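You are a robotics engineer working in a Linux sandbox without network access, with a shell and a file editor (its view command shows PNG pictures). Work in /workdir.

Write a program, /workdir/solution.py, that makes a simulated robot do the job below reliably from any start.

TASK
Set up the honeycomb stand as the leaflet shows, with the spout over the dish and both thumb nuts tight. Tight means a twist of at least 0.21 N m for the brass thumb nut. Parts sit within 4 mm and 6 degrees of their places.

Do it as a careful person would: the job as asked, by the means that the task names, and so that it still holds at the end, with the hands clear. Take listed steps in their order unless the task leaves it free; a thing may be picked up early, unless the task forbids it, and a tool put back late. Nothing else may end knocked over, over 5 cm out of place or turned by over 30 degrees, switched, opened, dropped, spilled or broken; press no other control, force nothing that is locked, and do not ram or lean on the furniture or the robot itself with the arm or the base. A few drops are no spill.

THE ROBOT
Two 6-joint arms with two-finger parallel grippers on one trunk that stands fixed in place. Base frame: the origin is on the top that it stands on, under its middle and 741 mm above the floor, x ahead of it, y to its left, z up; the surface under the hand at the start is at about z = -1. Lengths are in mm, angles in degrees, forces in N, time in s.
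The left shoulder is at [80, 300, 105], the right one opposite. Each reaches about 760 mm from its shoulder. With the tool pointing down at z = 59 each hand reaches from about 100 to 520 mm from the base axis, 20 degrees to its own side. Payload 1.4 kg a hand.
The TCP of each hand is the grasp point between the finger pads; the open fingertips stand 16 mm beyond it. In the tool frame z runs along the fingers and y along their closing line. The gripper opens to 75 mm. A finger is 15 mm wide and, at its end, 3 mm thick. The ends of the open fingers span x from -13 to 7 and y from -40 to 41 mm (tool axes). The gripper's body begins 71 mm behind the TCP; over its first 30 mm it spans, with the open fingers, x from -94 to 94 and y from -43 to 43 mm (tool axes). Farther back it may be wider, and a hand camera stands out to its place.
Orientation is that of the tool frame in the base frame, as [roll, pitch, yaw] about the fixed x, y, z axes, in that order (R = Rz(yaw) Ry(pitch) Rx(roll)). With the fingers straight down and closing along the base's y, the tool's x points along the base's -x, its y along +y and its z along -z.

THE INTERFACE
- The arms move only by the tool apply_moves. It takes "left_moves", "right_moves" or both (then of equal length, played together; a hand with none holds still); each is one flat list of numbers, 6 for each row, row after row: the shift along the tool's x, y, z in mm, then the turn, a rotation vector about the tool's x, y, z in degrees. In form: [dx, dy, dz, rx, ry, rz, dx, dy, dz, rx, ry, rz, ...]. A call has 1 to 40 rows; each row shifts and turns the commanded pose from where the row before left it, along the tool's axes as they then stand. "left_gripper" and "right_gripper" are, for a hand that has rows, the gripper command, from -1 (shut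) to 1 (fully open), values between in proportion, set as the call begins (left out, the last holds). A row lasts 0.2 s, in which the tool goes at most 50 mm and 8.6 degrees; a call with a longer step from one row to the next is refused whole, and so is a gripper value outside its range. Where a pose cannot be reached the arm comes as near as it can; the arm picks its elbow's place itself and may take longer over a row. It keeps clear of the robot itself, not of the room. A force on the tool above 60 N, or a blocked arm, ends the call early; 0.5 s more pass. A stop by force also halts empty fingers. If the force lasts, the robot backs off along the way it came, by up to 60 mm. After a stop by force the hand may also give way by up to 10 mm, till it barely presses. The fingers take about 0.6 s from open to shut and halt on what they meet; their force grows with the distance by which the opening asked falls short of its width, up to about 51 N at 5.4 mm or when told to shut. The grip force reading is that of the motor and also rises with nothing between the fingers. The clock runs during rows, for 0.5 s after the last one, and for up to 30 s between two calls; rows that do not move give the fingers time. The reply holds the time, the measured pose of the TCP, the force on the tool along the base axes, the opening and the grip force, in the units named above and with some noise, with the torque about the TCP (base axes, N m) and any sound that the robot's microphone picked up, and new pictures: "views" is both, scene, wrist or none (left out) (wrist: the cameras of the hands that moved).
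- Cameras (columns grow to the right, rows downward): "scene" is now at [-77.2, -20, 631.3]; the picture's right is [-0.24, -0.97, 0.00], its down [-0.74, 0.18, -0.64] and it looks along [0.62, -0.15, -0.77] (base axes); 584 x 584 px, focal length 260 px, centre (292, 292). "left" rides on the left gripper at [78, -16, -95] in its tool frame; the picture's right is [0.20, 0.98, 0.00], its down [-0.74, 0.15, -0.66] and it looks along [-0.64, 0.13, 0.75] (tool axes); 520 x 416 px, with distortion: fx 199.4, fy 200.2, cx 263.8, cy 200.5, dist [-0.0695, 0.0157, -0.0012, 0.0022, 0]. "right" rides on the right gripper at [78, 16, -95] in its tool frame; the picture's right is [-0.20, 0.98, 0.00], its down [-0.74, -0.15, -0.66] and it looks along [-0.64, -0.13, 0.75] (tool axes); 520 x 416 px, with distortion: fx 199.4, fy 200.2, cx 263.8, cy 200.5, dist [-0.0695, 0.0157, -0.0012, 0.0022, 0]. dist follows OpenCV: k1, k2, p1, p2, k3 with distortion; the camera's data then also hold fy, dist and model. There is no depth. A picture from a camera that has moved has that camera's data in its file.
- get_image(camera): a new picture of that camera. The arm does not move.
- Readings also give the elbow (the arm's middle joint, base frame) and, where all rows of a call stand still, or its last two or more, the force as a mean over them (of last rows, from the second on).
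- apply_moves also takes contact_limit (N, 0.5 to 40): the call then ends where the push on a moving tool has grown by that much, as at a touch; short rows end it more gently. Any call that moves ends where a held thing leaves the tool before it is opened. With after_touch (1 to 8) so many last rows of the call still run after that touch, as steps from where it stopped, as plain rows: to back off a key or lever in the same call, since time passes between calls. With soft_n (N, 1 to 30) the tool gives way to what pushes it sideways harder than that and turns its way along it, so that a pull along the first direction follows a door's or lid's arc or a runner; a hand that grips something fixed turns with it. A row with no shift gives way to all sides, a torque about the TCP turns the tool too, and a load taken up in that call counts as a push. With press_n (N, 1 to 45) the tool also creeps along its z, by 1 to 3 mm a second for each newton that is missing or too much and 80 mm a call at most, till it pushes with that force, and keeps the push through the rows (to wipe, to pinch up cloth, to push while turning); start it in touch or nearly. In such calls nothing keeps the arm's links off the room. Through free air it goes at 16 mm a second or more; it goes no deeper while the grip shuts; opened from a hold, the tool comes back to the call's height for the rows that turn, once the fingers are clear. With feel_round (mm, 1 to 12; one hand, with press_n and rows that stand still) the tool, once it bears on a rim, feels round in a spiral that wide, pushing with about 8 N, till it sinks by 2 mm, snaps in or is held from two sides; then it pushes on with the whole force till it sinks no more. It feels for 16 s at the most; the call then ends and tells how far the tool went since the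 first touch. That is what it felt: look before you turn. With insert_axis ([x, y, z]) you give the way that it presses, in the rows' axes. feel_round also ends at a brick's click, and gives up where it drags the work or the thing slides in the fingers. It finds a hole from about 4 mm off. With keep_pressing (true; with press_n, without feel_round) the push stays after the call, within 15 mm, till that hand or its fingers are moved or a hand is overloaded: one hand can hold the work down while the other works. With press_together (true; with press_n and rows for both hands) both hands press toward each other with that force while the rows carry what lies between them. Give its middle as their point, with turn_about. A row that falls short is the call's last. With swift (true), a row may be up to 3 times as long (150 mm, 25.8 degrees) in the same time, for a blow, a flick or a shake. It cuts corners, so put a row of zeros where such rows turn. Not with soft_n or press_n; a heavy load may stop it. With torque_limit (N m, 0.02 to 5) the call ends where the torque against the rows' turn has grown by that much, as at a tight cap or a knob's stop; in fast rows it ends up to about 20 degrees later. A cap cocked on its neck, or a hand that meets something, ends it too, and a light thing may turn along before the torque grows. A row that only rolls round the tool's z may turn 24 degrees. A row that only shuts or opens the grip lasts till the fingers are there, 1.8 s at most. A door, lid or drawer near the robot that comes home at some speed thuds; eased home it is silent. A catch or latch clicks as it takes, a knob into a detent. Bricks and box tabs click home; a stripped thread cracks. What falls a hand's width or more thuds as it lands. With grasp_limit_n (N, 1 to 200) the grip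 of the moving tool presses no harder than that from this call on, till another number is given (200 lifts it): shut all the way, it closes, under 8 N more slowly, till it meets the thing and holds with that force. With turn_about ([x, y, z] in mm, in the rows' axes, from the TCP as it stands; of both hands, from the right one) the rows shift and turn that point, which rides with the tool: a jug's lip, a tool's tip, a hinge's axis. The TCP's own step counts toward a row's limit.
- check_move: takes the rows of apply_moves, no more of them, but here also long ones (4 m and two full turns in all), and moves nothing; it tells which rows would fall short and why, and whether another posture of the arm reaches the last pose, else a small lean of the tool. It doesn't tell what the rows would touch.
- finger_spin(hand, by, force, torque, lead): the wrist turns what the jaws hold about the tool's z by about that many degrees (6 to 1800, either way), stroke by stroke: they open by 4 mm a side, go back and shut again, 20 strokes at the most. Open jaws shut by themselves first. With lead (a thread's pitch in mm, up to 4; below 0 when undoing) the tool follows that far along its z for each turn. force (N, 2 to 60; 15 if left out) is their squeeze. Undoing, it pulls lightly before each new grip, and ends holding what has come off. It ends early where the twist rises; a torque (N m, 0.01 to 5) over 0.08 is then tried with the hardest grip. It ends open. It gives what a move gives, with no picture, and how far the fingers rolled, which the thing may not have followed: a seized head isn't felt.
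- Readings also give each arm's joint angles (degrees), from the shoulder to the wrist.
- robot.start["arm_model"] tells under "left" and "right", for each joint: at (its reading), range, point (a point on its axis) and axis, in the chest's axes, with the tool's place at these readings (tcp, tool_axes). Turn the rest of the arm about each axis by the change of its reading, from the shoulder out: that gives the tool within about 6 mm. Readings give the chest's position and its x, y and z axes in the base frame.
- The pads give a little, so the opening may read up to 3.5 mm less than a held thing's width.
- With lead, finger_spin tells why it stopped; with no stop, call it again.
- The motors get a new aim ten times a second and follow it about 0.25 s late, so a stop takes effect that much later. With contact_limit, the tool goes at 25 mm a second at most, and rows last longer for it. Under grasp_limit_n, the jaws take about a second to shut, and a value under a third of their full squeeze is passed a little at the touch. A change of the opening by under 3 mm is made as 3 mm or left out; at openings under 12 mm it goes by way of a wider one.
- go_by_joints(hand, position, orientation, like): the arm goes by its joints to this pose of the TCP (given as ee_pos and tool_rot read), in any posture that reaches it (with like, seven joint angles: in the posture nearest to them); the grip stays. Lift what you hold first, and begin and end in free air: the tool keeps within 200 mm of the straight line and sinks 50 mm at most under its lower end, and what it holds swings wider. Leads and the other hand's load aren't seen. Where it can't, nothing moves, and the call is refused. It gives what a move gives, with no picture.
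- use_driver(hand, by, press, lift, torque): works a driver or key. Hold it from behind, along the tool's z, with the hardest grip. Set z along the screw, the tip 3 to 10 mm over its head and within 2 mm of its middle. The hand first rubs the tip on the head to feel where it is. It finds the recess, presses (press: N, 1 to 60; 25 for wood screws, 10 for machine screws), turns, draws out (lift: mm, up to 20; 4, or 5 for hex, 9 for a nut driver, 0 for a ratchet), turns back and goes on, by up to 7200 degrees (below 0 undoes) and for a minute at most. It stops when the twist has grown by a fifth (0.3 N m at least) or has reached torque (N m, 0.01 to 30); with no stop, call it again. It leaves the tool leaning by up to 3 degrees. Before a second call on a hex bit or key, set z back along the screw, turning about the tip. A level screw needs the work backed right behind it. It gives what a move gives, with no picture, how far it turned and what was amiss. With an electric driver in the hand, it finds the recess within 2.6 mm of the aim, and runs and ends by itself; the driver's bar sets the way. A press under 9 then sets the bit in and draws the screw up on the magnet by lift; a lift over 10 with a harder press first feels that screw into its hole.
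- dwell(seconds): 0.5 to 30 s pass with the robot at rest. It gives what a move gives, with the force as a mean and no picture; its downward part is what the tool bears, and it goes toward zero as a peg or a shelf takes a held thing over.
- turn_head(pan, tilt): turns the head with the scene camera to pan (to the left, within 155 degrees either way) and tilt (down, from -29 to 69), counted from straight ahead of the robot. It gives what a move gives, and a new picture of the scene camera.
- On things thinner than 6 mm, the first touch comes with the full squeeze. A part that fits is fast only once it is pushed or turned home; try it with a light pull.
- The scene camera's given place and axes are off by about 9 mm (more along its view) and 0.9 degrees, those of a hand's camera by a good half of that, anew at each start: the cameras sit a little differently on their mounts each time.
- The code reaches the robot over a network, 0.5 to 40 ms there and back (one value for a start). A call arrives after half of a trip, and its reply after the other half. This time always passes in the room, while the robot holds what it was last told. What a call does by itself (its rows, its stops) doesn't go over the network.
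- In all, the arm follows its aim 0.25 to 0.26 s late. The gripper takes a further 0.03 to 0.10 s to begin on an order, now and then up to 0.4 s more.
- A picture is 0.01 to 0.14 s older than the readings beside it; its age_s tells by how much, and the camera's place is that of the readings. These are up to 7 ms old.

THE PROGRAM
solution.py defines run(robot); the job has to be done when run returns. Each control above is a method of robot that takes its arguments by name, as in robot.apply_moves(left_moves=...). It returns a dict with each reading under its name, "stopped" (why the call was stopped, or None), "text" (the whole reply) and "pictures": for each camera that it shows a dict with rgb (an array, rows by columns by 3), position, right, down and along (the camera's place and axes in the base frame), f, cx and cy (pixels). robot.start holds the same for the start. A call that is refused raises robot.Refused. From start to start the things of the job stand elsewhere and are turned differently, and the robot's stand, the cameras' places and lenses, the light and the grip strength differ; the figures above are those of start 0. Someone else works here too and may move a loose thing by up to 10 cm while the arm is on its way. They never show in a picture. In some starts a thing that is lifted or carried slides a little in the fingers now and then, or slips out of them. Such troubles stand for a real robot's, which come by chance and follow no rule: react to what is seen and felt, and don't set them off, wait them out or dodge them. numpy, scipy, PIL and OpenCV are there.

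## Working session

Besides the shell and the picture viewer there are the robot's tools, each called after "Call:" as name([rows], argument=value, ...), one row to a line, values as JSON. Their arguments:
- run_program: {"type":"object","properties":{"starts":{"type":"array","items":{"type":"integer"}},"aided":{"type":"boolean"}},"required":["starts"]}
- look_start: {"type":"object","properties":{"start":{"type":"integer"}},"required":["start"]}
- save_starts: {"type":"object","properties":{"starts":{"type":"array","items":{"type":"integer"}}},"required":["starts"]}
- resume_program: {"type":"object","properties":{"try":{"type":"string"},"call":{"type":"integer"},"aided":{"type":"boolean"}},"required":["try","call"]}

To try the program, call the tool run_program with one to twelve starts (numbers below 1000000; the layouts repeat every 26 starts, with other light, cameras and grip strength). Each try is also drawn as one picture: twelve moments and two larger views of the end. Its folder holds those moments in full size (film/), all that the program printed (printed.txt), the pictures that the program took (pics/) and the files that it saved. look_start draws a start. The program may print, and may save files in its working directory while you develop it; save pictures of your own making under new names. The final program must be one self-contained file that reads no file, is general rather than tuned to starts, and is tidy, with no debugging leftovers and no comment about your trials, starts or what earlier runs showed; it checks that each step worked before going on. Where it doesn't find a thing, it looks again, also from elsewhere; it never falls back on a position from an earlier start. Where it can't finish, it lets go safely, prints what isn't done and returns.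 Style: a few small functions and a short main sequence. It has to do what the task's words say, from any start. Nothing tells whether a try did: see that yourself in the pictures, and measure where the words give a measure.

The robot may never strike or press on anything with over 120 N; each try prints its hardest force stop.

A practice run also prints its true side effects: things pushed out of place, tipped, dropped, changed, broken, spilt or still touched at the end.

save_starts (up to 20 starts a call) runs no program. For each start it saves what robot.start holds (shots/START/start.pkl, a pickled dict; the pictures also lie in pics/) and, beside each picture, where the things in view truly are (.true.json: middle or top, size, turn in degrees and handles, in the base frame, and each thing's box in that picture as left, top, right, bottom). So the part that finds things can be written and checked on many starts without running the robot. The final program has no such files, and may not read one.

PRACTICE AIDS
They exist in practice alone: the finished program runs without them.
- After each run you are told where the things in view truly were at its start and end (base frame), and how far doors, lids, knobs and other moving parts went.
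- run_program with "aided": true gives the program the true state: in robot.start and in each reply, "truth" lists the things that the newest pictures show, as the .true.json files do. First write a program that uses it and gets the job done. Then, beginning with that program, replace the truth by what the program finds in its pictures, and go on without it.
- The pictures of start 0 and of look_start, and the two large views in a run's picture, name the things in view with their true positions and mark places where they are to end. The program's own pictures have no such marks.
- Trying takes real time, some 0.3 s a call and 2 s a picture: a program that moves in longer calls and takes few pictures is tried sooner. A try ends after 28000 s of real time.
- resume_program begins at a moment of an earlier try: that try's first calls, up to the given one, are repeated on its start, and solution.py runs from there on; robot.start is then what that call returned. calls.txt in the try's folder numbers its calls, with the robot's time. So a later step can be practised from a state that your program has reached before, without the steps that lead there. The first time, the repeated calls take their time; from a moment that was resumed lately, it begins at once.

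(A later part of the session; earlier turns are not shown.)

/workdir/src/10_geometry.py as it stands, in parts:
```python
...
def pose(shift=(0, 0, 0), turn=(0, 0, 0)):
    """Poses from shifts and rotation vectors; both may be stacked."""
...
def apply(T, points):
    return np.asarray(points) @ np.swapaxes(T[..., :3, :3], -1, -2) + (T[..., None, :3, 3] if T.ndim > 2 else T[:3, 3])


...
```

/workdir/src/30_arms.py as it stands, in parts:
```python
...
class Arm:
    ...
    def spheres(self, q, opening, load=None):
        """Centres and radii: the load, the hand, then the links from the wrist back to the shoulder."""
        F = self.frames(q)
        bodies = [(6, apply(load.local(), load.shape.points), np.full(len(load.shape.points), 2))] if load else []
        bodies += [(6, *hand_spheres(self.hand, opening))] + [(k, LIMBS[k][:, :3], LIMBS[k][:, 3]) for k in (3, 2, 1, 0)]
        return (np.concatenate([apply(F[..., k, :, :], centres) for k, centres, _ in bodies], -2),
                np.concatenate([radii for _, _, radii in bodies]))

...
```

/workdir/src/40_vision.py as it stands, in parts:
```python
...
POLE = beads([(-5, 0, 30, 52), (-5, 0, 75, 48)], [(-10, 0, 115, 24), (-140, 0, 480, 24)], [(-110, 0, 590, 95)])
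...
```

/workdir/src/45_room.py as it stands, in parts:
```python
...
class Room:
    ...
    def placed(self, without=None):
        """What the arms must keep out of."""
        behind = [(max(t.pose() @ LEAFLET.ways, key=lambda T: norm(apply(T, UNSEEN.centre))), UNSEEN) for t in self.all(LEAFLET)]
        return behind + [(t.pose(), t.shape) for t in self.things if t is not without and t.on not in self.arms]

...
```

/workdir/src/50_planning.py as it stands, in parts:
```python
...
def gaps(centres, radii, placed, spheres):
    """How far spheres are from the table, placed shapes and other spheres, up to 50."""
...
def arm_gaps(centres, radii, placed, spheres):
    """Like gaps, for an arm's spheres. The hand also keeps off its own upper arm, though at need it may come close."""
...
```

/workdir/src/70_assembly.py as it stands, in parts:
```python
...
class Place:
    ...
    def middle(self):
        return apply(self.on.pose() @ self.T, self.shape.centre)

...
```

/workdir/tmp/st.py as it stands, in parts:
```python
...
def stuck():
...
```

```bash
cd /workdir && cat src/30_arms.py src/45_room.py
```

```text
# ---------------------------------------------------------------- the arms

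MOUNT = {"left": euler((76.7, -15.6, -95), (-41.05, 0, 78.3)), "right": euler((76.7, 15.6, -95), (-41.05, 0, 101.7))}
MIRROR = {"left": 1, "right": np.array([-1, 1, 1, 1, -1, -1])}
PARKED, FAR_BACK = np.array([(65, 12, -42, 80, 0, 0), (130, 45, -64, 60, 0, 0)], float)
LEVERS = np.array([8, 8, 7, 4.5, 3.5, 2.5])  # about how many mm the hand moves per degree of each joint
STIFFNESS = np.radians([80, 80, 80, 10, 10, 10]) * 1000  # N mm per degree
GRAIN = np.repeat((0.1, 0.01), 3)  # the robot rounds its rows to this
EMPTY = 0.8  # a narrower grip holds nothing
PLAY, SLACK = np.array([0.11, 0, 0, 0, 0, 0]), np.array([0.1, 0.06, 0.06, 0.1, 0.12, 0.15])


class Stance:
    """An arm's readings while it rests, and how far off they are in postures like this one."""

    def __init__(self, arm, q):
        self.arm, self.q, self.slack = arm, q, arm.slack

    def joints(self):
        q = self.q + self.arm.offsets.value + self.slack.value
        return q + sag(q)


class Arm:
    """One arm with its calibration. Joint angles are true ones, unless they are called read or aimed."""

    def __init__(self, room, hand):
        self.room, self.hand, self.seat = room, hand, pose((60, 300 * SIDE[hand], 0))
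        self.foot, self.offsets = Unknown(10, 1.2), Unknown(0.1, 0.7, 0.7, 2.5, 2.5, 2.5)
        self.mount, self.slack = Unknown(3, 3, 5, 0.4, 0.4, 0.4), Unknown(*SLACK)
        self.aim = self.goal = self.reading(room.robot.start)
        self.command = frames(hand, self.aim)[6]
        self.stance, self.trim, self.mishaps = Stance(self, self.aim), np.zeros(6), []
        self.note(room.robot.start)

    @property
    def other(self):
        return next(arm for arm in self.room.arms if arm is not self)

    @property
    def berth(self):
        return self.room.parking * MIRROR[self.hand]

    @property
    def load(self):
        return next((thing for thing in self.room.things if thing.on is self), None)

    def reading(self, reply):
        return angles(self.hand, euler(reply[self.hand + "_ee_pos"], reply[self.hand + "_tool_rot"]))

    def note(self, reply):
        self.read, self.opening = self.reading(reply), reply[self.hand + "_gripper_width"]
        self.torque = reply[self.hand + "_wrist_torque"]
        self.stance = Stance(self, np.clip(self.stance.q, self.read - PLAY, self.read + PLAY))

    def stand(self):
        return self.seat @ self.foot.pose() @ inv(self.seat)

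    def frames(self, q):
        return self.stand() @ frames(self.hand, q)

    def solve(self, T):
        return angles(self.hand, inv(self.stand()) @ T)

    def leeway(self, q, opening=None):
        """Postures in which something went wrong count as close to a limit. Given an opening, the robot's guard is one too."""
        read = q - self.offsets.value
        limits = [leeway(read)] + [1.2 + norm((q - bad) * LEVERS) / 25 for bad in self.mishaps]
        return np.min(limits if opening is None else limits + [1 + guard(self.hand, read, opening) / 3], 0)

    def worry(self, q):
        """What speaks against a posture: the limits and the mishaps that are near it."""
        return 3 * np.exp(-np.abs(self.leeway(q)) / 5) + sum(3 * np.exp(-norm((q - bad) * LEVERS) / 80) for bad in self.mishaps)

    def pose(self):
        return self.frames(self.stance.joints())[6]

    def chain(self, view):
        """The tool's pose when the view was taken, and how each unknown moves it."""
        stance = view.stances[self]
        F = self.frames(stance.joints())
        moves = joint_screws(F)
        return F[6], {self.foot: screws(self.seat @ self.foot.pose()), self.offsets: moves, stance.slack: moves}

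    def spheres(self, q, opening, load=None):
        """Centres and radii: the load, the hand, then the links from the wrist back to the shoulder."""
        F = self.frames(q)
        bodies = [(6, apply(load.local(), load.shape.points), np.full(len(load.shape.points), 2))] if load else []
        bodies += [(6, *hand_spheres(self.hand, opening))] + [(k, LIMBS[k][:, :3], LIMBS[k][:, 3]) for k in (3, 2, 1, 0)]
        return (np.concatenate([apply(F[..., k, :, :], centres) for k, centres, _ in bodies], -2),
                np.concatenate([radii for _, _, radii in bodies]))

    def body(self, q=None, opening=None, load=None):
        """The spheres that the other arm must keep out of."""
        centres, radii = self.spheres(self.stance.joints() if q is None else q, opening or self.opening, load)
        return np.c_[centres, radii + 8]

    def strain(self, q):
        """How far the springy joints must be aimed beyond q to bear one newton, at the load or else at the fingertips."""
        F, load = self.frames(q), self.load
        point = apply(F[6], apply(load.local(), load.shape.centre) if load else 16 * Z)
        return np.degrees(np.r_[Z, np.cross(point, Z)] @ joint_screws(F)) / STIFFNESS

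    def weigh(self):
        """Judges the load's weight from how far the joints give."""
        usual, strain = self.load.shape.weight, self.strain(self.goal)
        extra = strain @ (self.aim - self.read - usual * strain) / (strain @ strain + 3 / usual ** 2)
        self.load.weight = usual + np.clip(extra, -0.4 * usual, 0.4 * usual)

    def send(self, aims, opening=None, **options):
        """Aims at one set of joint angles per row."""
        self.room.busy = self
        if opening is not None:
            options[self.hand + "_gripper"] = float(np.clip(opening / 37.5 - 1, -1, 1))
        aims = np.vstack([self.aim, np.clip(aims, *(RANGE + (0.7, -0.7)).T)])
        sizes = [norm(step.reshape(2, 3)) / (47, 8.1) for step in steps(self.hand, aims)]
        aims = np.vstack([np.linspace(a, b, int(size.max()) + 2)[1:] for a, b, size in zip(aims, aims[1:], sizes)])
        for part in np.array_split(aims, (len(aims) + 39) // 40):
            rows, command = [], self.command
            for T in frames(self.hand, part)[:, 6]:
                rows += ((twist(inv(command) @ T) / GRAIN).round() * GRAIN).tolist()
                command = command @ pose(rows[-6:-3], rows[-3:])
            reply = self.room.call("apply_moves", **{self.hand + "_moves": rows}, **options)
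            self.aim, self.command = part[-1], command
            if reply["stopped"] or "out of reach" in reply["text"]:
                for arm in sorted((self.other, self), key=lambda a: a.load is not None):
                    arm.halt(reply)
                raise Trouble(reply["stopped"] or "out of reach")

    def halt(self, reply):
        """Aims the arm at where it stood, as the aims are not known after a call that ended early."""
        self.aim = self.reading(reply)
        self.command, self.goal, self.trim = frames(self.hand, self.aim)[6], self.stance.joints(), np.zeros(6)
        with contextlib.suppress(Trouble):
            self.room.call("go_by_joints", hand=self.hand, position=reply[self.hand + "_ee_pos"],
                           orientation=reply[self.hand + "_tool_rot"], like=reply[self.hand + "_joint angles"])

    def play(self, path, opening=None, push=0, **options):
        """Moves through joint angles, bearing the load's weight less a push."""
        path, load = np.array(path), self.load
        aims = path - sag(path) - self.offsets.value + self.trim
        if load or push:
            aims += [((load.weight if load else 0) - push) * self.strain(q) for q in path]
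        self.goal = path[-1]
        self.send(aims, opening, **options)
        if load and self.opening < EMPTY:
            raise Trouble("it slipped out of the fingers")

    def anchor(self, share=0.7):
        """From now on, makes up for how far the arm has come to rest from its goal."""
        miss = np.clip(self.trim + share * (self.goal - self.stance.joints()), -2.5, 2.5) - self.trim
        self.trim, self.goal = self.trim + miss, self.goal - miss

    def glide(self, T, mm=8, **options):
        """Moves the tool in a straight line, as far as it gets."""
        path = self.solve(line(self.frames(self.goal)[6], T, mm))
        within = np.minimum.accumulate(self.leeway(path)) > -4
        self.play(path[within] if within.any() else [self.goal], **options)
        if not within.all():
            raise Trouble("out of reach")


def steps(hand, q):
    """The rows that lead through joint angles."""
    T = frames(hand, q)[:, 6]
    return np.array([twist(step) for step in inv(T[:-1]) @ T[1:]])


def ramp(a, b, mm=40):
    """Joint angles that ease from a to b."""
    size = norm(steps("left", np.linspace(a, b, 9)).reshape(-1, 2, 3)).max(0) / (mm, mm / 5.5)
    return a + np.outer(0.5 - 0.5 * np.cos(np.linspace(0, np.pi, int(12.5 * size.max()) + 3)[1:]), b - a)
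# ---------------------------------------------------------------- the room

SURVEY = np.array([(0, -10, -15, 80, 0, 0), (-5, 5, -30, 75, -30, -105), (-25, -10, -5, 65, 65, -100),
                   (-45, -5, -15, 75, -25, -105), (-65, -10, -25, 85, 5, -80), (-70, -20, 0, 80, 25, 105),
                   (-30, -15, -13, 85, -10, 10), (65, -15, -15, 75, 0, 105), (70, 15, -30, 75, -70, -105),
                   (65, -5, -15, 80, -35, -90), (25, -10, -5, 85, -40, -90)], float)
GROUPS = (LEAFLET, BASE, FRAME), (BLOCK, BAR, GUTTER), (DISH, NUT, NUT), (POST, POST)


class Room:
    """The robot and what it knows of its surroundings."""

    def __init__(self, robot):
        self.robot, self.head, self.parking, self.busy = robot, Unknown(7, 0.6), PARKED, None
        self.arms = [Arm(self, hand) for hand in SIDE]
        self.things, self.ground = [Thing(PLATE, arm.seat) for arm in self.arms], None

    def call(self, control, **arguments):
        try:
            reply = getattr(self.robot, control)(**arguments)
        except self.robot.Refused as refusal:
            raise Trouble(str(refusal)) from None
        for arm in self.arms:
            arm.note(reply)
        return reply

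    def all(self, *shapes):
        return [thing for thing in self.things if thing.shape in shapes]

    def stand(self):
        """The base and the parts that are on it."""
        return self.all(BASE) + [thing for thing in self.things if isinstance(thing.on, Thing)]

    def placed(self, without=None):
        """What the arms must keep out of."""
        behind = [(max(t.pose() @ LEAFLET.ways, key=lambda T: norm(apply(T, UNSEEN.centre))), UNSEEN) for t in self.all(LEAFLET)]
        return behind + [(t.pose(), t.shape) for t in self.things if t is not without and t.on not in self.arms]

    def look(self, *arms):
        reply = self.call("apply_moves", views="wrist", **{arm.hand + "_moves": [0] * 6 for arm in arms})
        return [View(reply["pictures"][arm.hand], self.arms, arm) for arm in arms]

    def glance(self, pan, tilt):
        reply = self.call("turn_head", pan=pan, tilt=tilt)
        return [View(reply["pictures"]["scene"], self.arms, mount=self.head)]

    def refit(self, views, thing, *others):
        """Corrects the things' poses and the arms' readings. Gives how well the first thing fits, with what it bears."""
        loose = thing.error.spread >= 2
        thing.error.mean = loose * thing.error.value
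        if loose.any() and len(views) > 1:
            hop(views, thing, self.things, slacks(views))
        fits, counts = fit(views, [thing, *others], self.things, slacks(views))
        counts[1:] *= np.array([other.on is thing for other in others], bool)
        return np.average(fits, weights=counts) if counts.sum() > 15 else 1

    def confirm(self, views, thing, *others):
        """Like refit, but insists that the thing is there; less so where the search has found it again."""
        free = [t.error for t in (thing, *others)] + slacks(views)
        before, needed = [u.value for u in free], 0.55 * 0.75 ** min(thing.misses(thing.middle()), 2)
        if self.refit(views, thing, *others) < needed:
            restore(free, before)
            thing.missing = thing.on not in self.arms
            raise Trouble(f"the {thing.shape.name} is not where it was")

    def rise(self):
        """Lifts both hands straight up from where they start, leaning them no more than needed."""
        for arm in self.arms:
            F = frames(arm.hand, arm.aim)
            leaning = F[6] @ turned(F[1, :3, 1] @ F[6, :3, :3], -np.arange(60))
            q = angles(arm.hand, shifted(Z, np.linspace(0, 330 - F[6, 2, 3], 16))[:, None] @ leaning)
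            arm.play(q[np.arange(16), (leeway(q) > 0).argmax(1)])
            arm.play(ramp(arm.goal, SURVEY[-1] * MIRROR[arm.hand]))

    def look_round(self, share=0):
        """Pictures the table from all sides and high above. With a share, the hands stop that much short of each spot."""
        views, spots = self.glance(0, 58), np.vstack([SURVEY[0], SURVEY[1:] - share * np.diff(SURVEY, axis=0)])
        for arm in self.arms:
            for q in [] if arm.load else spots * MIRROR[arm.hand]:
                arm.slack = Unknown(*SLACK)
                arm.play(ramp(arm.goal, q), 75)
                views += self.look(arm)
            views += self.glance(25 * SIDE[arm.hand], 50)
        return views

    def survey(self, views, groups, unknowns=()):
        """Looks for each group of things in turn, and calibrates the unknowns on all that is found. The base is checked each time."""
        pairs, free = landmarks(views), [*unknowns, *slacks(views)]
        for tolerance in (20, 12, 8, 5, 3, 2, 1.4, 1, 1, 0.8):
            advance(free, np.linalg.solve(*landmark_terms(pairs, free, tolerance)))
        known = [thing for thing in self.things if thing not in sum(groups, [])]
        for group in groups:
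            for thing in group:
                search(thing, views, [t for t in known if not (t.on and thing.shape is BASE)])
                known.append(thing)
                if thing.shape is FRAME and not self.all(CRADLE):
                    known.append(Thing(CRADLE, shifted(Z, -6) @ thing.pose()))
            loose = [lying(t, 5, 3 if t.shape is POST else 1) for t in known if not t.on and t.shape not in (PLATE, LEAFLET)]
            fits = fit(views, loose, known, free, lambda more: landmark_terms(pairs, more, 0.8), (0.16, 0.16, 0, 0))[0]
        for thing in dict.fromkeys(sum(groups, self.all(BASE))):
            quality = dict(zip(loose, fits)).get(thing, 1)
            thing.missing = (askew(views, thing, known, quality) if thing.missing and quality < 0.7 else quality) < 0.5
        self.things = known
        for arm in self.arms:
            arm.goal = arm.stance.joints()

    def explore(self):
        """Calibrates arms and cameras, and finds everything on the table."""
        self.rise()
        groups = [[Thing(shape) for shape in group] for group in GROUPS]
        self.survey(self.look_round(), groups, [u for arm in self.arms for u in (arm.foot, arm.offsets, arm.mount)] + [self.head])
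        self.ground = np.array([thing.middle() * (1, 1, 0) for thing in self.things if not thing.missing])

    def find_missing(self):
        """Looks round for what is missing, and again from elsewhere. A doubtful match is left to the closer look before the grasp."""
        views = []
        for thing in self.things:
            thing.missed_at = thing.missed_at + [thing.middle()] * int(thing.missing)
        for share in (0, 0.35, 0.7):
            missing = [thing for thing in self.things if thing.missing]
            if any(thing.on for thing in missing):
                missing = list(dict.fromkeys(self.all(BASE) + missing))
            if missing:
                for arm in self.arms:
                    park(arm)
                views += self.look_round(share)
                self.survey(views, [missing])
        for thing in self.things:
            thing.missing = False
```

```bash
cd /workdir && cat src/70_assembly.py; cat runs/059_start424/printed.txt; tail -5 runs/059_start424/calls.txt | cut -c1-200; cat tmp/end057.py | head -30 | cut -c1-250; ls runs/059_start424 runs/060_start424
```

```text
# ---------------------------------------------------------------- assembling

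HOVER, SEAT, SOCKETS = 12, pose((-4, 0, 202)), pose([(110, 29, 9), (-110, 29, 9)], [180 * Z, 0 * Z])
CATCH, THREAD = 30, 2160  # a nut's turn till it has caught, and till it is down on the bar; the pitch is 1 mm
TIGHT, FIRM = 0.26, 0.42  # N m: the 0.21 asked plus the reading's noise, and the twist aimed at
PRESS = 6  # N, to hold the stand down


class Place:
    """Where a part belongs on another, how far it slides down to get there, and the spots that have to mate."""

    def __init__(self, shape, on, T, depth, marks, drops=(0,), leans=(0,)):
        self.shape, self.on, self.T, self.depth, self.marks = shape, on, T, depth, apply(T, marks)
        self.drops, self.leans, self.thing, self.tight = drops, leans, None, False

    def middle(self):
        return apply(self.on.pose() @ self.T, self.shape.centre)

    def entry(self, height, lean):
        """The part's pose at a height over its place. A lean spares the wrist high up, and wanes as the part goes in."""
        return shifted(Z, height) @ self.T @ turned(X, lean * np.clip(1 + (height - self.depth - HOVER) / 70, 0, 1))

    def goals(self):
        """For each way the part can go in: its station, its turn, how far it has to slide by itself, and its lean."""
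        goals, top = {}, self.depth + HOVER
        for way, drop, lean in itertools.product(self.shape.ways, self.drops, self.leans):
            T, *passed = self.on.pose() @ self.entry(np.linspace(drop, top, (top - drop) // 30 + 2), lean) @ way
            passed += [T @ turned(Z, -turn) for turn in (CATCH / 2, CATCH) if self.shape is NUT]
            goals[Station("goal", T, 0, drop / 3 + lean ** 2 / 45, passed)] = way, drop, lean
        return goals


def around(r, z, *spots):
    return [(x + r * c, y + r * s, z) for x, y in spots or [(0, 0)] for c, s in circle(1)]


def leaflet(room):
    """The places of the parts, in the leaflet's order."""
    base, drops = room.all(BASE)[0], (0, 10, 20, 35, 50)
    return [Place(DISH, base, pose((0, -42, 27.5)), 7, around(32, 8)),
            *[Place(POST, base, T, 19, around(26, 22)) for T in SOCKETS],
            Place(GUTTER, base, pose((0, 8, 75)), 138, around(8, 128, (104, 21), (-104, 21)), drops),
            Place(FRAME, base, pose((0, 29, 97)), 116, around(8, 106, (104, 0), (-104, 0)), drops, range(-16, 17, 8)),
            Place(BAR, base, pose((0, 29, 199)), 19, around(5, 18, (114, 0), (-114, 0)), (0, 5, 12)),
            *[Place(NUT, post, SEAT @ shifted(Z, THREAD / 360), 1, around(5, 1) + around(16, 24)) for post in room.all(POST)]]


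class Fitting:
    """A held part over its place, watched by both hands."""

    def __init__(self, room, place):
        goals = place.goals()
        self.way, self.drop, self.lean = goals[bring(room, place.thing, list(goals))]
        self.room, self.place, self.thing, self.arm = room, place, place.thing, place.thing.on
        self.home, self.aside = place.T @ self.way, 0 * X

    def target(self, height, turn=0):
        return pose(self.aside) @ self.place.entry(height, self.lean) @ self.way @ turned(Z, turn)

    def tool(self, height, turn=0):
        return self.place.on.pose() @ self.target(height, turn) @ inv(self.thing.local())

    def miss(self, target):
        """How far the mating spots of the part are from where they are in a target pose."""
        spots = apply(inv(self.home), self.place.marks - self.place.depth * Z)
        return apply(inv(self.place.on.pose()) @ self.thing.pose(), spots) - apply(target, spots)

    def height(self):
        return self.miss(self.home)[:, 2].mean()

    def hindered(self):
        """Tells whether the hand, as it now holds the part, would run into something on the way down."""
        q = self.arm.solve(self.tool(np.linspace(self.drop, self.place.depth, 6)))
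        return arm_gaps(*self.arm.spheres(q, self.arm.opening), self.room.placed(), []).min() < -8

    def measure(self, anew):
        """Finds how the part lies in the fingers and where the stand is; anew, the other hand picks new viewpoints."""
        room, arm, place = self.room, self.arm, self.place
        views = room.look(arm) if anew else room.look(*room.arms)
        avoid = sweep(arm, [self.tool(height, turn) for height in np.arange(0, place.depth, 35)
                            for turn in {0, -CATCH * (place.shape is NUT)}])
        whole, marks = apply(self.thing.pose(), place.shape.points), apply(place.on.pose(), place.marks)
        for points in (whole, marks, marks) * anew:
            views += watch(arm.other, points, views, avoid)
        base, *parts = room.stand()
        room.confirm(views, lying(base, 3, 1), *parts)
        room.confirm(views, self.thing, base, *parts)

    def settle(self, height):
        """Brings the part to rest over its place, and tells whether it got there. If not, it may have slid far in the fingers."""
        for _ in range(6):
            self.arm.anchor()
            self.arm.glide(self.tool(height), 3)
            astray = norm(self.miss(self.target(height)) * (1, 1, 0.25)).max()
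            if astray < 0.9:
                break
        self.thing.error.spread[:] = in_hand(self.thing.shape, 4 if astray < 3.5 else 12)
        return astray < 3.5

    def wiggle(self):
        """Presses on the part, harder each time, and turns it to and fro. Tells whether it sank."""
        height, angle = self.height(), 250 / norm(np.ptp(self.place.marks, axis=0))
        for effort in (0.6, 1):
            turns = effort * angle * np.array([0, 0.6, 0, -0.6, 0, 1, 0, -1, 0])
            self.arm.play(self.arm.solve(self.tool(height - 5 * effort, turns)), push=3 * effort)
            if self.height() < height - 2.5:
                return True
        return False

    def slide_in(self, attempt):
        """Lowers the part till it is held up. Tells whether it is then seen to be far enough in."""
        depth, aim, wiggles = self.place.depth, np.inf, 2
        if not self.settle(depth + 4):
            return False
        while aim > self.drop - 4:
            aim = max(self.height() - 11, self.drop - 4)
            self.arm.glide(self.tool(aim), 3.5)
            if self.height() < max(aim, self.drop) + 4:
                self.arm.anchor(0.4)
            elif wiggles and self.wiggle():
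                wiggles -= 1
            else:
                break
        enough = min(self.drop + min(depth / 2, 12 + 8 * attempt), depth - 2.5)
        if self.height() < enough:
            self.measure(False)
        return self.height() < enough + 1

    def catch_thread(self):
        """Presses the nut on the stud and turns it. Tells whether it then withstands a light pull."""
        arm = self.arm
        if not self.settle(3.5):
            return False
        for turn in (0, -CATCH):
            arm.glide(self.tool(-1, turn), 2, push=2.5)
        low = self.height()
        arm.glide(self.tool(10, -CATCH), 2)
        return self.height() < max(low + 4, 7)

    def insert(self, attempt):
        """Tells whether the part went in, and else draws it out. One that is stuck after a mishap stays, or the stand would come along."""
        arm, depth, screwed = self.arm, self.place.depth, self.place.shape is NUT
        try:
            if self.catch_thread() if screwed else self.slide_in(attempt):
                return True
            arm.glide(self.tool(depth + HOVER), 5)
            return False
        except Trouble:
            with contextlib.suppress(Trouble):
                arm.glide(self.tool(depth + HOVER), 5)
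            if arm.opening < EMPTY or (np.abs(self.miss(self.home)) > (15, 15, 8 if screwed else 0.85 * depth)).any():
                raise
            return True

    def join(self):
        """Tries to get the part in, each time a little farther from where the hole is seen, and lets go of it."""
        arm, place, pinch = self.arm, self.place, inv(self.thing.local())[:3, 3]
        travel(arm, arm.solve(self.tool(place.depth + HOVER)))
        for attempt in range(9):
            self.measure(attempt % 3 == 0)
            if norm(apply(self.thing.local(), pinch)) > 15 or self.hindered():
                raise Trouble("it slid in the fingers")
            self.aside = apply(turned(Z, 137.5 * attempt), X * attempt ** 0.5)
            if self.insert(attempt):
                release(arm)
                self.thing.put(self.home, place.on, (0.3, 0.25) if place.shape in (POST, NUT) else (1, 0.6))
                return back_off(arm)
        raise Trouble("it does not go in")


def nut_grip(nut, lean, turns):
    """Tool poses that pinch a nut with the very fingertips, clear of the bar."""
    slant = pose(4 * np.sin(np.radians(lean)) * X, (180 - lean) * Y)
    return pose(nut.middle() + 3.8 * Z) @ turned(Z, turns) @ slant @ pose((-1.5, 0, -11.5))


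def longest_stroke(room, nut):
    """The arm, its lean, and the first and last bearing of the longest turn that it can give the nut."""
    turns, strokes = np.arange(720, 0, -2.5), []
    for arm, lean in itertools.product(room.arms, range(-60, 76, 5)):
        q = arm.solve(shifted(Z, -3) @ nut_grip(nut, lean, turns))
        centres, radii = arm.spheres(q, 46)
        spare = arm_gaps(centres, radii, room.placed(nut), [arm.other.body(arm.other.berth)])
        free = (arm.leeway(q) > 2.5) & (spare > 0.06 * norm(centres - nut.middle())[:, :-1]).all(1)
        stretch = turns[max(np.split(np.arange(len(turns)), np.flatnonzero(~free)), key=len)[1:]]
        if len(stretch) > 6:
            half = min(np.ptp(stretch), 125) / 2
            strokes.append((half - abs(lean) / 100, arm, lean, stretch.mean() + half, stretch.mean() - half))
    if not strokes:
        raise Trouble("no hand can turn it")
    return best_of(strokes)


def steady(arm, nut, avoid):
    """Sets the fingertips on the base, to keep the stand from turning along with the nut. Gives the posture, if there is one."""
    base = arm.room.all(BASE)[0]
    tools, spare = fingerholds(arm, base, apply(base.pose(), RNG.uniform((-138, -67, 28), (138, 67, 28), (12000, 3))), avoid)
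    merit = spare + norm(tools[:, :2, 3] - nut.middle()[:2]) / 12 - 10 * tools[:, 2, 2]
    for T in [tools[k] for k in np.argsort(-merit) if spare[k] > 10][:2]:
        with contextlib.suppress(NoWay):
            travel(arm, arm.solve(shifted(Z, LIFT) @ T), 12)
            arm.glide(T, 5)
            arm.play([arm.goal] * 3, push=PRESS)
            if abs(arm.pose()[2, 3] - T[2, 3]) > 10:
                raise Trouble("the hand does not rest on the base")
            return [arm.goal]
    return []


def spin(arm, path, force):
    """Grips the nut and turns it. Tells whether it got stiff."""
    grip(arm, 28, force, spare=1)
    try:
        arm.play(path, torque_limit=(TIGHT + FIRM) / 2)
    except Trouble as stop:
        if "torque" not in str(stop):
            raise
        return True
    return False


def cinch(arm, path, easing):
    """Grips the nut and turns it in small steps, reading the twist at rest against that of the open hand. Tells whether it
    got tight. Each step under load eases the twist that is wanted, since the stand may be turning along."""
    def step(q):
        arm.play([q] * 3)
        return arm.torque[2]

    friction, twists, wanted = np.median([step(q) for q in path[1:4]]), [0] * 4, FIRM
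    grip(arm, 28, spare=1)
    for q in path[4:]:
        twists.append(step(q) - friction)
        borne = np.median(twists[-5:])
        wanted -= easing * (borne > TIGHT)
        if borne > max(wanted, TIGHT):
            print(f"thumb nut: tight at {borne:.2f} N m")
            return True
    return False


def tighten(room, place):
    """Screws the nut down stroke by stroke. Once it gets stiff or ought to be down, it is cinched and its twist is measured."""
    nut = place.thing
    arm, lean, first, last = longest_stroke(room, nut)

    def arc(a, b, step, lift=0):
        return arm.solve(shifted(Z, lift) @ nut_grip(nut, lean, np.linspace(a, b, int(abs(b - a) / step) + 2)))

    park(arm.other)
    travel(arm, arm.solve(nut_grip(nut, lean, (first + last) / 2) @ shifted(Z, -20)), 46)
    hold = steady(arm.other, nut, [arm.body(q, 46) for q in (arm.goal, *arc(first, last, 15))])
    views, bearing, down = room.look(arm), first, False
    arm.play(arc((first + last) / 2, first, 5, 6))
    room.confirm(views + room.look(arm), nut, *[thing for thing in room.stand() if thing is not nut])
    for _ in range(int(1.5 * THREAD / (first - last)) + 4):
        if hold:
            arm.other.play(hold, push=PRESS)
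        arm.trim = -arm.slack.value
        arm.play(arc(bearing, first, 7.8, 3))
        arm.anchor()
        arm.play(arc(first, first, 1))
        left, begun = 360 * (nut.local() - SEAT)[2, 3], arm.pose()
        if down:
            place.tight, down = cinch(arm, arc(first, max(last, first - 85), 2), 0.005 if hold else 0.015), False
        else:
            step, force = (3, 200) if left < first - last + 400 else (7.8, 20)
            down = spin(arm, arc(first, last, step), force) or left < 1
        turn = twist(arm.pose() @ inv(begun))[5]
        arm.send([arm.aim], 46)
        bearing = first + turn
        nut.put(SEAT if place.tight else shifted(Z, max(turn, -left) / 360) @ nut.local(), nut.on)
        if place.tight:
            return leave_stand(arm, hold)
    raise Trouble("it does not get tight")


def leave_stand(arm, steadied):
    """Takes the hands off the stand. Unless it was steadied, it is found anew, as it may have turned along with the nut."""
    room = arm.room
    back_off(arm)
    if steadied:
        arm.other.glide(shifted(Z, LIFT) @ arm.other.pose(), 5)
    else:
        withdraw(room)
        room.survey(room.look_round(), [room.all(BASE)])


def inspect(room, place):
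    """Checks that a part sits in its place, from more sides if in doubt. The gutter may droop till the frame is on it."""
    thing, views = place.thing, room.look(*room.arms)
    home, spread = thing.local(), thing.error.spread
    for arm in (None, *room.arms):
        if arm:
            views += watch(arm, apply(thing.pose(), thing.shape.points), views[2:])
        quality = room.refit(views, thing.doubt(2, 2, 4, 2, 2, 2), *[t for t in room.stand() if t is not thing])
        seen, shift = thing.pose(), thing.middle() - apply(place.on.pose() @ home, thing.shape.centre)
        tilt = norm(thing.error.value[3:5 + bool(thing.shape.period)])
        thing.put(home, place.on, spread)
        if quality > 0.65 and norm(shift) < 4.5 and tilt < (8 if thing.shape is GUTTER else 5):
            return
    if thing.shape is not NUT:
        thing.put(seen)
    thing.missing = quality <= 0.55
    raise Trouble("it does not sit right")


def find_groove(room, post):
    """Looks at a post's top from close by, to tell which side its groove is on. Gives how clearly a stud shows, and the pose."""
    views = []
    for arm in sorted(2 * room.arms, key=lambda a: abs(norm(a.seat[:3, 3] - post.middle()) - 380)):
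        if len(views) < 2 + fallen(post):
            park(arm.other)
            views += watch(arm, apply(post.pose(), POST_TOP.edges[:, :3]), views)
    room.confirm(views, lying(post, 3, 3))
    ways = post.pose() @ turned(Z, (0, 180))
    post.put(max(ways, key=lambda T: fit(views, [Thing(POST_TOP, T)], room.things, rounds=[0])[0]))
    stud = Thing(STUD, post.pose())
    strengths = edge_terms(views, [stud], room.things, [stud.error], 0)[2][:, 0]
    return strengths.sum() / (len(strengths) + 5), post.pose()


def fallen(thing):
    return thing.pose()[2, 2] < 0.7


def find_top(room, post):
    """Of a fallen post, either end may be the top."""
    first = find_groove(room, post)
    if fallen(post):
        post.put(post.pose() @ pose(192 * Z, 180 * X))
        post.put(*best_of([first, find_groove(room, post)]))


def make_way(room, thing):
    """If the posts will bar the way to a part once they stand, moves it to where both hands can get at it."""
    later, base = copy.copy(room), room.all(BASE)[0]
    later.things = [t for t in room.things if t.shape is not POST] + [Thing(POST, base.pose() @ T) for T in SOCKETS]
    cost, start = Plan(later, thing, [], []).exact, Station("start", thing.pose(), LIFT)
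    if thing.on or cost(start).min() > Plan(room, thing, [], []).exact(start).min() + 8:
        later.things += room.all(POST)
        spots = [Station("table", T, LIFT) for T in free_spots(later, thing)]
        for spot in spots:
            spot.cost = np.minimum(cost(spot).min(1), 20).sum()
        put_down(thing, bring(room, thing, spots).T)


def install(room, place):
    """Gets a part to sit in its place."""
    if not place.thing or place.thing.on is not place.on:
        free = [thing for thing in room.all(place.shape) if thing not in room.stand()]
        place.thing = min(free, key=lambda thing: (not thing.on, norm(thing.middle() - place.middle())))
        if place.shape is POST and not place.thing.on:
            find_top(room, place.thing)
        Fitting(room, place).join()
    if place.shape is NUT and not place.tight:
        tighten(room, place)
    inspect(room, place)


def run(robot):
    room, left = Room(robot), None
    try:
        room.explore()
        for thing in room.all(GUTTER, FRAME, BAR, NUT):
            with contextlib.suppress(Trouble):
                persist(room, make_way, thing)
        left = leaflet(room)
        while left:
            persist(room, install, left[0])
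            left.pop(0)
    except Trouble as trouble:
        print(f"Not done ({trouble}):", ", ".join(place.shape.name for place in left) if left else "all of it")
    withdraw(room, margin=10)
post: no free path
post: no free path
post: no free path
post: no free path
post: no free path
post: no free path
post: no free path
post: no free path
post: no free path
post: no free path
post: no free path
post: no free path
post: no free path
post: no free path
Not done (too many mishaps): post, post, gutter, comb frame, top bar, thumb nut, thumb nut
96 314.4 s apply_moves
97 315.9 s apply_moves
98 317.6 s apply_moves
99 318.3 s apply_moves
100 319.0 s apply_moves
import sys; sys.path.insert(0,'tmp')
from end041 import report
E={349:[(389,-25,8,85),(351,-132,105,85),(369,86,105,-95),None,(381,-25,77,85),(359,-23,138,85),(359,-24,196,-94),(369,90,210,0),(350,-136,210,0)],
350:[(324,-63,9,-10),(438,-53,105,169),(221,-16,105,-11),(318,-103,36,0),(326,-54,78,-10),(329,-35,139,-10),(330,-33,197,170),(217,-15,211,0),(442,-54,211,0)],
351:[(270,117,15,92),(237,226,112,-89),(244,6,112,91),None,(262,117,84,92),(241,117,145,92),(242,117,203,-88),(244,2,217,0),(237,230,217,0)],
352:[(339,140,15,-173),(233,98,112,6),(451,124,112,-174),(335,180,42,0),(339,132,84,-173),(342,112,145,-173),(343,110,203,7),(229,97,217,0),(455,124,217,0)],
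353:[(233,-57,14,-127),(190,-162,111,52),(322,13,111,-128),(200,-31,41,0),(240,-62,83,-127),(257,-75,144,-127),(255,-74,202,53),(188,-165,216,0),(324,16,216,0)],
355:[(225,41,14,134),(129,101,111,-46),(280,-58,111,133),(255,71,42,0),(219,35,83,134),(204,22,144,-46),(204,22,202,-46),(126,103,216,0),(283,-61,216,0)],
356:[(290,113,16,151),(372,35,113,151),(180,139,113,-29),(310,149,43,0),(286,106,85,151),(276,88,146,152),(276,86,204,152),(375,33,218,0),(176,141,218,0)],
357:[(302,86,11,90),(273,196,108,-91),(272,-24,108,89),(344,85,40,0),(293,86,80,90),(274,86,141,90),(273,86,199,90),(274,200,213,0),(272,-28,213,0)],
358:[(401,99,15,-92),(434,208,112,-93),(426,-12,112,88),(360,101,42,0),(409,99,84,-92),(429,97,145,88),(429,97,203,-92),(434,211,217,0),(426,-16,217,0)],
359:[(291,-57,12,9),(395,-12,109,-172),(178,-45,109,8),(296,-98,39,0),(289,-49,81,9),(287,-28,142,-171),(287,-29,200,9),(174,-46,214,0),(399,-12,214,0)],
366:[(263,57,9,-91),(294,166,105,-92),(290,-53,105,88),(223,59,36,0),(270,58,78,-91),(292,56,139,89),(291,56,197,-91),(294,170,211,0),(289,-57,211,0)]}
report(E)
runs/059_start424:
calls.txt
film
film.png
pics
printed.txt
solution.py

runs/060_start424:
calls.txt
ck_137.pkl
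ck_55.pkl
ck_87.pkl
film
film.png
fit_102_0.pkl
fit_107_0.pkl
fit_117_0.pkl
fit_127_0.pkl
fit_127_1.pkl
fit_133_0.pkl
fit_133_1.pkl
fit_137_0.pkl
fit_144_0.pkl
fit_59_0.pkl
fit_66_0.pkl
fit_74_0.pkl
fit_74_1.pkl
fit_83_0.pkl
fit_83_1.pkl
fit_87_0.pkl
fit_92_0.pkl
fit_95_0.pkl
out.txt
pics
printed.txt
replies.pkl
solution.py
survey_55.pkl
```

```bash
cd /workdir && cat > tmp/st2.py <<'E'
exec(open('/workdir/tmp/st.py').read().split("if __name__")[0])
room,arm,p=stuck()
c,r=arm.spheres(arm.goal[None],45.8,p)
for T,s in room.placed():
    g=gaps(c,r,[(T,s)],POLE)[0]; print(s.name,apply(T,s.centre).round(),g[:-1].min().round(1),g[:-1].argmin())
print(len(p.shape.points), arm.pose()[:3,3], p.middle())
g=arm_gaps(c,r,[],[])[0]; print([(k,round(g[k],1)) for k in np.argsort(g)[:8]])
E
python tmp/st2.py; cat src/10_geometry.py | sed -n 95,205p
```

```text
what the leaflet hides [877.  61. 135.] 32.0 0
arm plate [ 60. 300.   6.] 32.0 0
arm plate [  60. -300.    6.] 32.0 0
leaflet [630.  43. 133.] 32.0 0
base [295.  32.  16.] 32.0 0
comb frame [359. 271.  50.] 32.0 0
comb holder [357. 271.   5.] 32.0 0
post holder [226. 316.  14.] 32.0 0
top bar [ 319. -209.    6.] 32.0 0
gutter [ 427. -270.   11.] 32.0 0
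dish [302.  -9.  44.] 32.0 0
thumb nut [ 171. -146.    8.] 32.0 0
thumb nut [ 529. -347.    8.] 32.0 0
post [194. 445. 104.] -2.8 125
98 [194.13 447.3  153.39] [193.92 444.92 138.47]
[(np.int64(0), np.float64(32.0)), (np.int64(50), np.float64(32.0)), (np.int64(12), np.float64(32.0)), (np.int64(62), np.float64(32.0)), (np.int64(25), np.float64(32.0)), (np.int64(74), np.float64(32.0)), (np.int64(38), np.float64(32.0)), (np.int64(86), np.float64(32.0))]
def line(A, B, mm, degrees=4):
    """Poses from just after A to B in even steps."""
    d = twist(inv(A) @ B)
    n = int(max(norm(d[:3]) / mm, norm(d[3:]) / degrees)) + 1
    share = np.arange(1, n + 1)[:, None] / n
    return A @ pose(share * d[:3], share * d[3:])


# ---------------------------------------------------------------- kinematics

SIDE = {"left": 1, "right": -1}
LINKS = np.array([(60, 0, 64), (20, 0, 41), (0, 0, 264), (245, 0, 60), (74, 0, 0), (0, 0, 0)], float)
AXES = [2, 1, 1, 1, 2, 0]
RANGE = np.array([(-145, 145), (-70, 115), (-70, 85), (-88, 88), (-80, 80), (-118, 118)], float)
FLANGE = pose((166.25, 0, -44), (0, 90, 0))
MASSES = np.array([0.1, 1.24, 0.85, 0.46, 0.35, 0.5])
MASS_CENTRES = np.array([(0, 0, 20), (0, 0, 132), (120, 0, 55), (50, 0, 20), (30, 0, 0), (85, 0, -10)], float)
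GIVE = np.array([0, 0.06, 0.07, 0.25, 0.9, 0.8])  # degrees per N m that the motors don't see


def frames(hand, q):
    """Frames of the six links and the tool for (stacked) joint angles."""
    q = np.radians(q)
    T, out = shifted(Y, 300 * SIDE[hand]), []
    for k, (link, axis) in enumerate(zip(LINKS, AXES)):
        S = np.tile(np.eye(4), q.shape[:-1] + (1, 1))
        a, b = (axis + 1) % 3, (axis + 2) % 3
        S[..., a, a] = S[..., b, b] = np.cos(q[..., k])
        S[..., b, a], S[..., a, b], S[..., :3, 3] = np.sin(q[..., k]), -np.sin(q[..., k]), link
        T = T @ S
        out.append(T)
    return np.stack(out + [T @ FLANGE], -3)


def angles(hand, T):
    """Joint angles for (stacked) tool poses; out of reach, the elbow leaves its range."""
    W = T @ inv(FLANGE)
    x, y, z = np.moveaxis(W[..., :3, 3] - (60, 300 * SIDE[hand], 105), -1, 0)
    swing = np.arctan2(y, x)
    c, s = np.cos(swing)[..., None], np.sin(swing)[..., None]
    ahead, across = c * W[..., 0, :3] + s * W[..., 1, :3], c * W[..., 1, :3] - s * W[..., 0, :3]
    pitch = np.arctan2(-W[..., 2, 0], ahead[..., 0])
    r, z = np.hypot(x, y) - 20 - 74 * np.cos(pitch), z + 74 * np.sin(pitch)
    upper, fore, far = 264, np.hypot(245, 60), np.hypot(r, z)
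    shoulder = np.arctan2(r, z) - np.arccos(np.clip((upper ** 2 + far ** 2 - fore ** 2) / (2 * upper * far), -1, 1))
    slope = np.arctan2(upper * np.cos(shoulder) - z, r - upper * np.sin(shoulder)) + np.arctan2(60, 245)
    return np.degrees(np.stack([swing, shoulder, slope - shoulder, pitch - slope,
                                np.arcsin(np.clip(across[..., 0], -1, 1)),
                                np.arctan2(-across[..., 2], across[..., 1])], -1))


def joint_screws(F):
    return np.transpose([screws(F[k])[:, 3 + axis] for k, axis in enumerate(AXES)])


def leeway(q):
    """Degrees to the nearest joint limit, or less where the arm is nearly straight or the wrist near the first joint's axis."""
    upper, fore, hand = np.moveaxis(np.radians(np.cumsum(q[..., 1:4], -1)), -1, 0)
    out = 20 + 264 * np.sin(upper) + 245 * np.cos(fore) + 60 * np.sin(fore) + 74 * np.cos(hand)
    return np.min([np.minimum(q - RANGE[:, 0], RANGE[:, 1] - q).min(-1), (out - 60) / 6, (q[..., 2] + 76) ** 2 / 130], 0)


def sag(q):
    """How far each joint gives under the arm's weight."""
    F = frames("left", q)[..., :6, :3, :]
    centres = np.einsum("...kij,kj->...ki", F[..., :3], MASS_CENTRES) + F[..., 3]
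    beyond = np.triu(np.ones((6, 6))) * MASSES
    lever = beyond @ centres - beyond.sum(1)[:, None] * F[..., 3]
    axes = np.einsum("...kij,kj->...ki", F[..., :3], np.eye(3)[AXES])
    return GIVE * 9.81e-3 * (lever[..., 0] * axes[..., 1] - lever[..., 1] * axes[..., 0])


def beads(*chains):
    """Overlapping spheres (x, y, z, radius) along chains of such spheres."""
    out = []
    for chain in chains:
        chain = np.array(chain, float)
        out.append(chain[:1])
        for a, b in zip(chain, chain[1:]):
            out.append(np.linspace(a, b, int(norm((b - a)[:3]) / max(0.65 * (a[3] + b[3]), 10)) + 2)[1:])
    return np.vstack(out)


FINGER = beads([(4, 2, 13, 3), (-5, 12, -57, 13), (-82, 13, -59, 13), (-38, 9, -32, 9), (-1, 2, 11, 3)],
               [(-18, 9, -28, 9)])
PALM = beads(*[[(-1, y, -75, 12), (-83, y, -75, 12)] for y in (-28, 0, 28)],
             [(-44, 0, -105, 31), (-44, 0, -185, 34)], [(-82, 0, -97, 14)])
CAMERA = beads([(-8, -5, -122, 7), (66, -15, -114, 7)], [(89, -18, -109, 19)])
LIMBS = {0: beads([(15, 0, 41, 56)]), 1: beads([(0, 0, 60, 48), (0, 0, 264, 50)]),
         2: beads([(245, 0, 60, 48), (25, 0, 40, 62)]), 3: beads([(40, 0, 40, 34), (74, 0, 65, 44)])}
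FEET = pose([(60, 300, 40), (60, -300, 40), (0, 0, 30)]), np.array([(16, 85, 0), (16, 85, 0), (22, 22, 4)])


def hand_spheres(hand, opening):
    """Centres and radii of the hand in its tool frame, for (stacked) openings."""
    spheres = np.vstack([FINGER, FINGER * (1, -1, 1, 1), PALM, CAMERA * (1, SIDE[hand], 1, 1)])
    share = np.repeat((0.5, -0.5, 0), (len(FINGER), len(FINGER), len(PALM) + len(CAMERA)))
    return spheres[:, :3] + np.multiply.outer(opening, np.outer(share, Y)), spheres[:, 3]


def guard(hand, q, opening):
    """How far the hand is from where the robot stops it, short of the feet of the arms and the pole, and of its own upper arm."""
    F, (centres, radii) = frames(hand, q), hand_spheres(hand, opening)
    centres = apply(F[..., 6, :, :], centres)
    gap = box_gaps(centres.reshape(-1, 3), *FEET).reshape(centres.shape[:-1]) - 30
    for k in (0, 1):
        for sphere in LIMBS[k]:
            gap = np.minimum(gap, norm(centres - apply(F[..., k, :, :], [sphere[:3]])) - sphere[3])
    return (gap - np.minimum(radii, 13)).min(-1)
```

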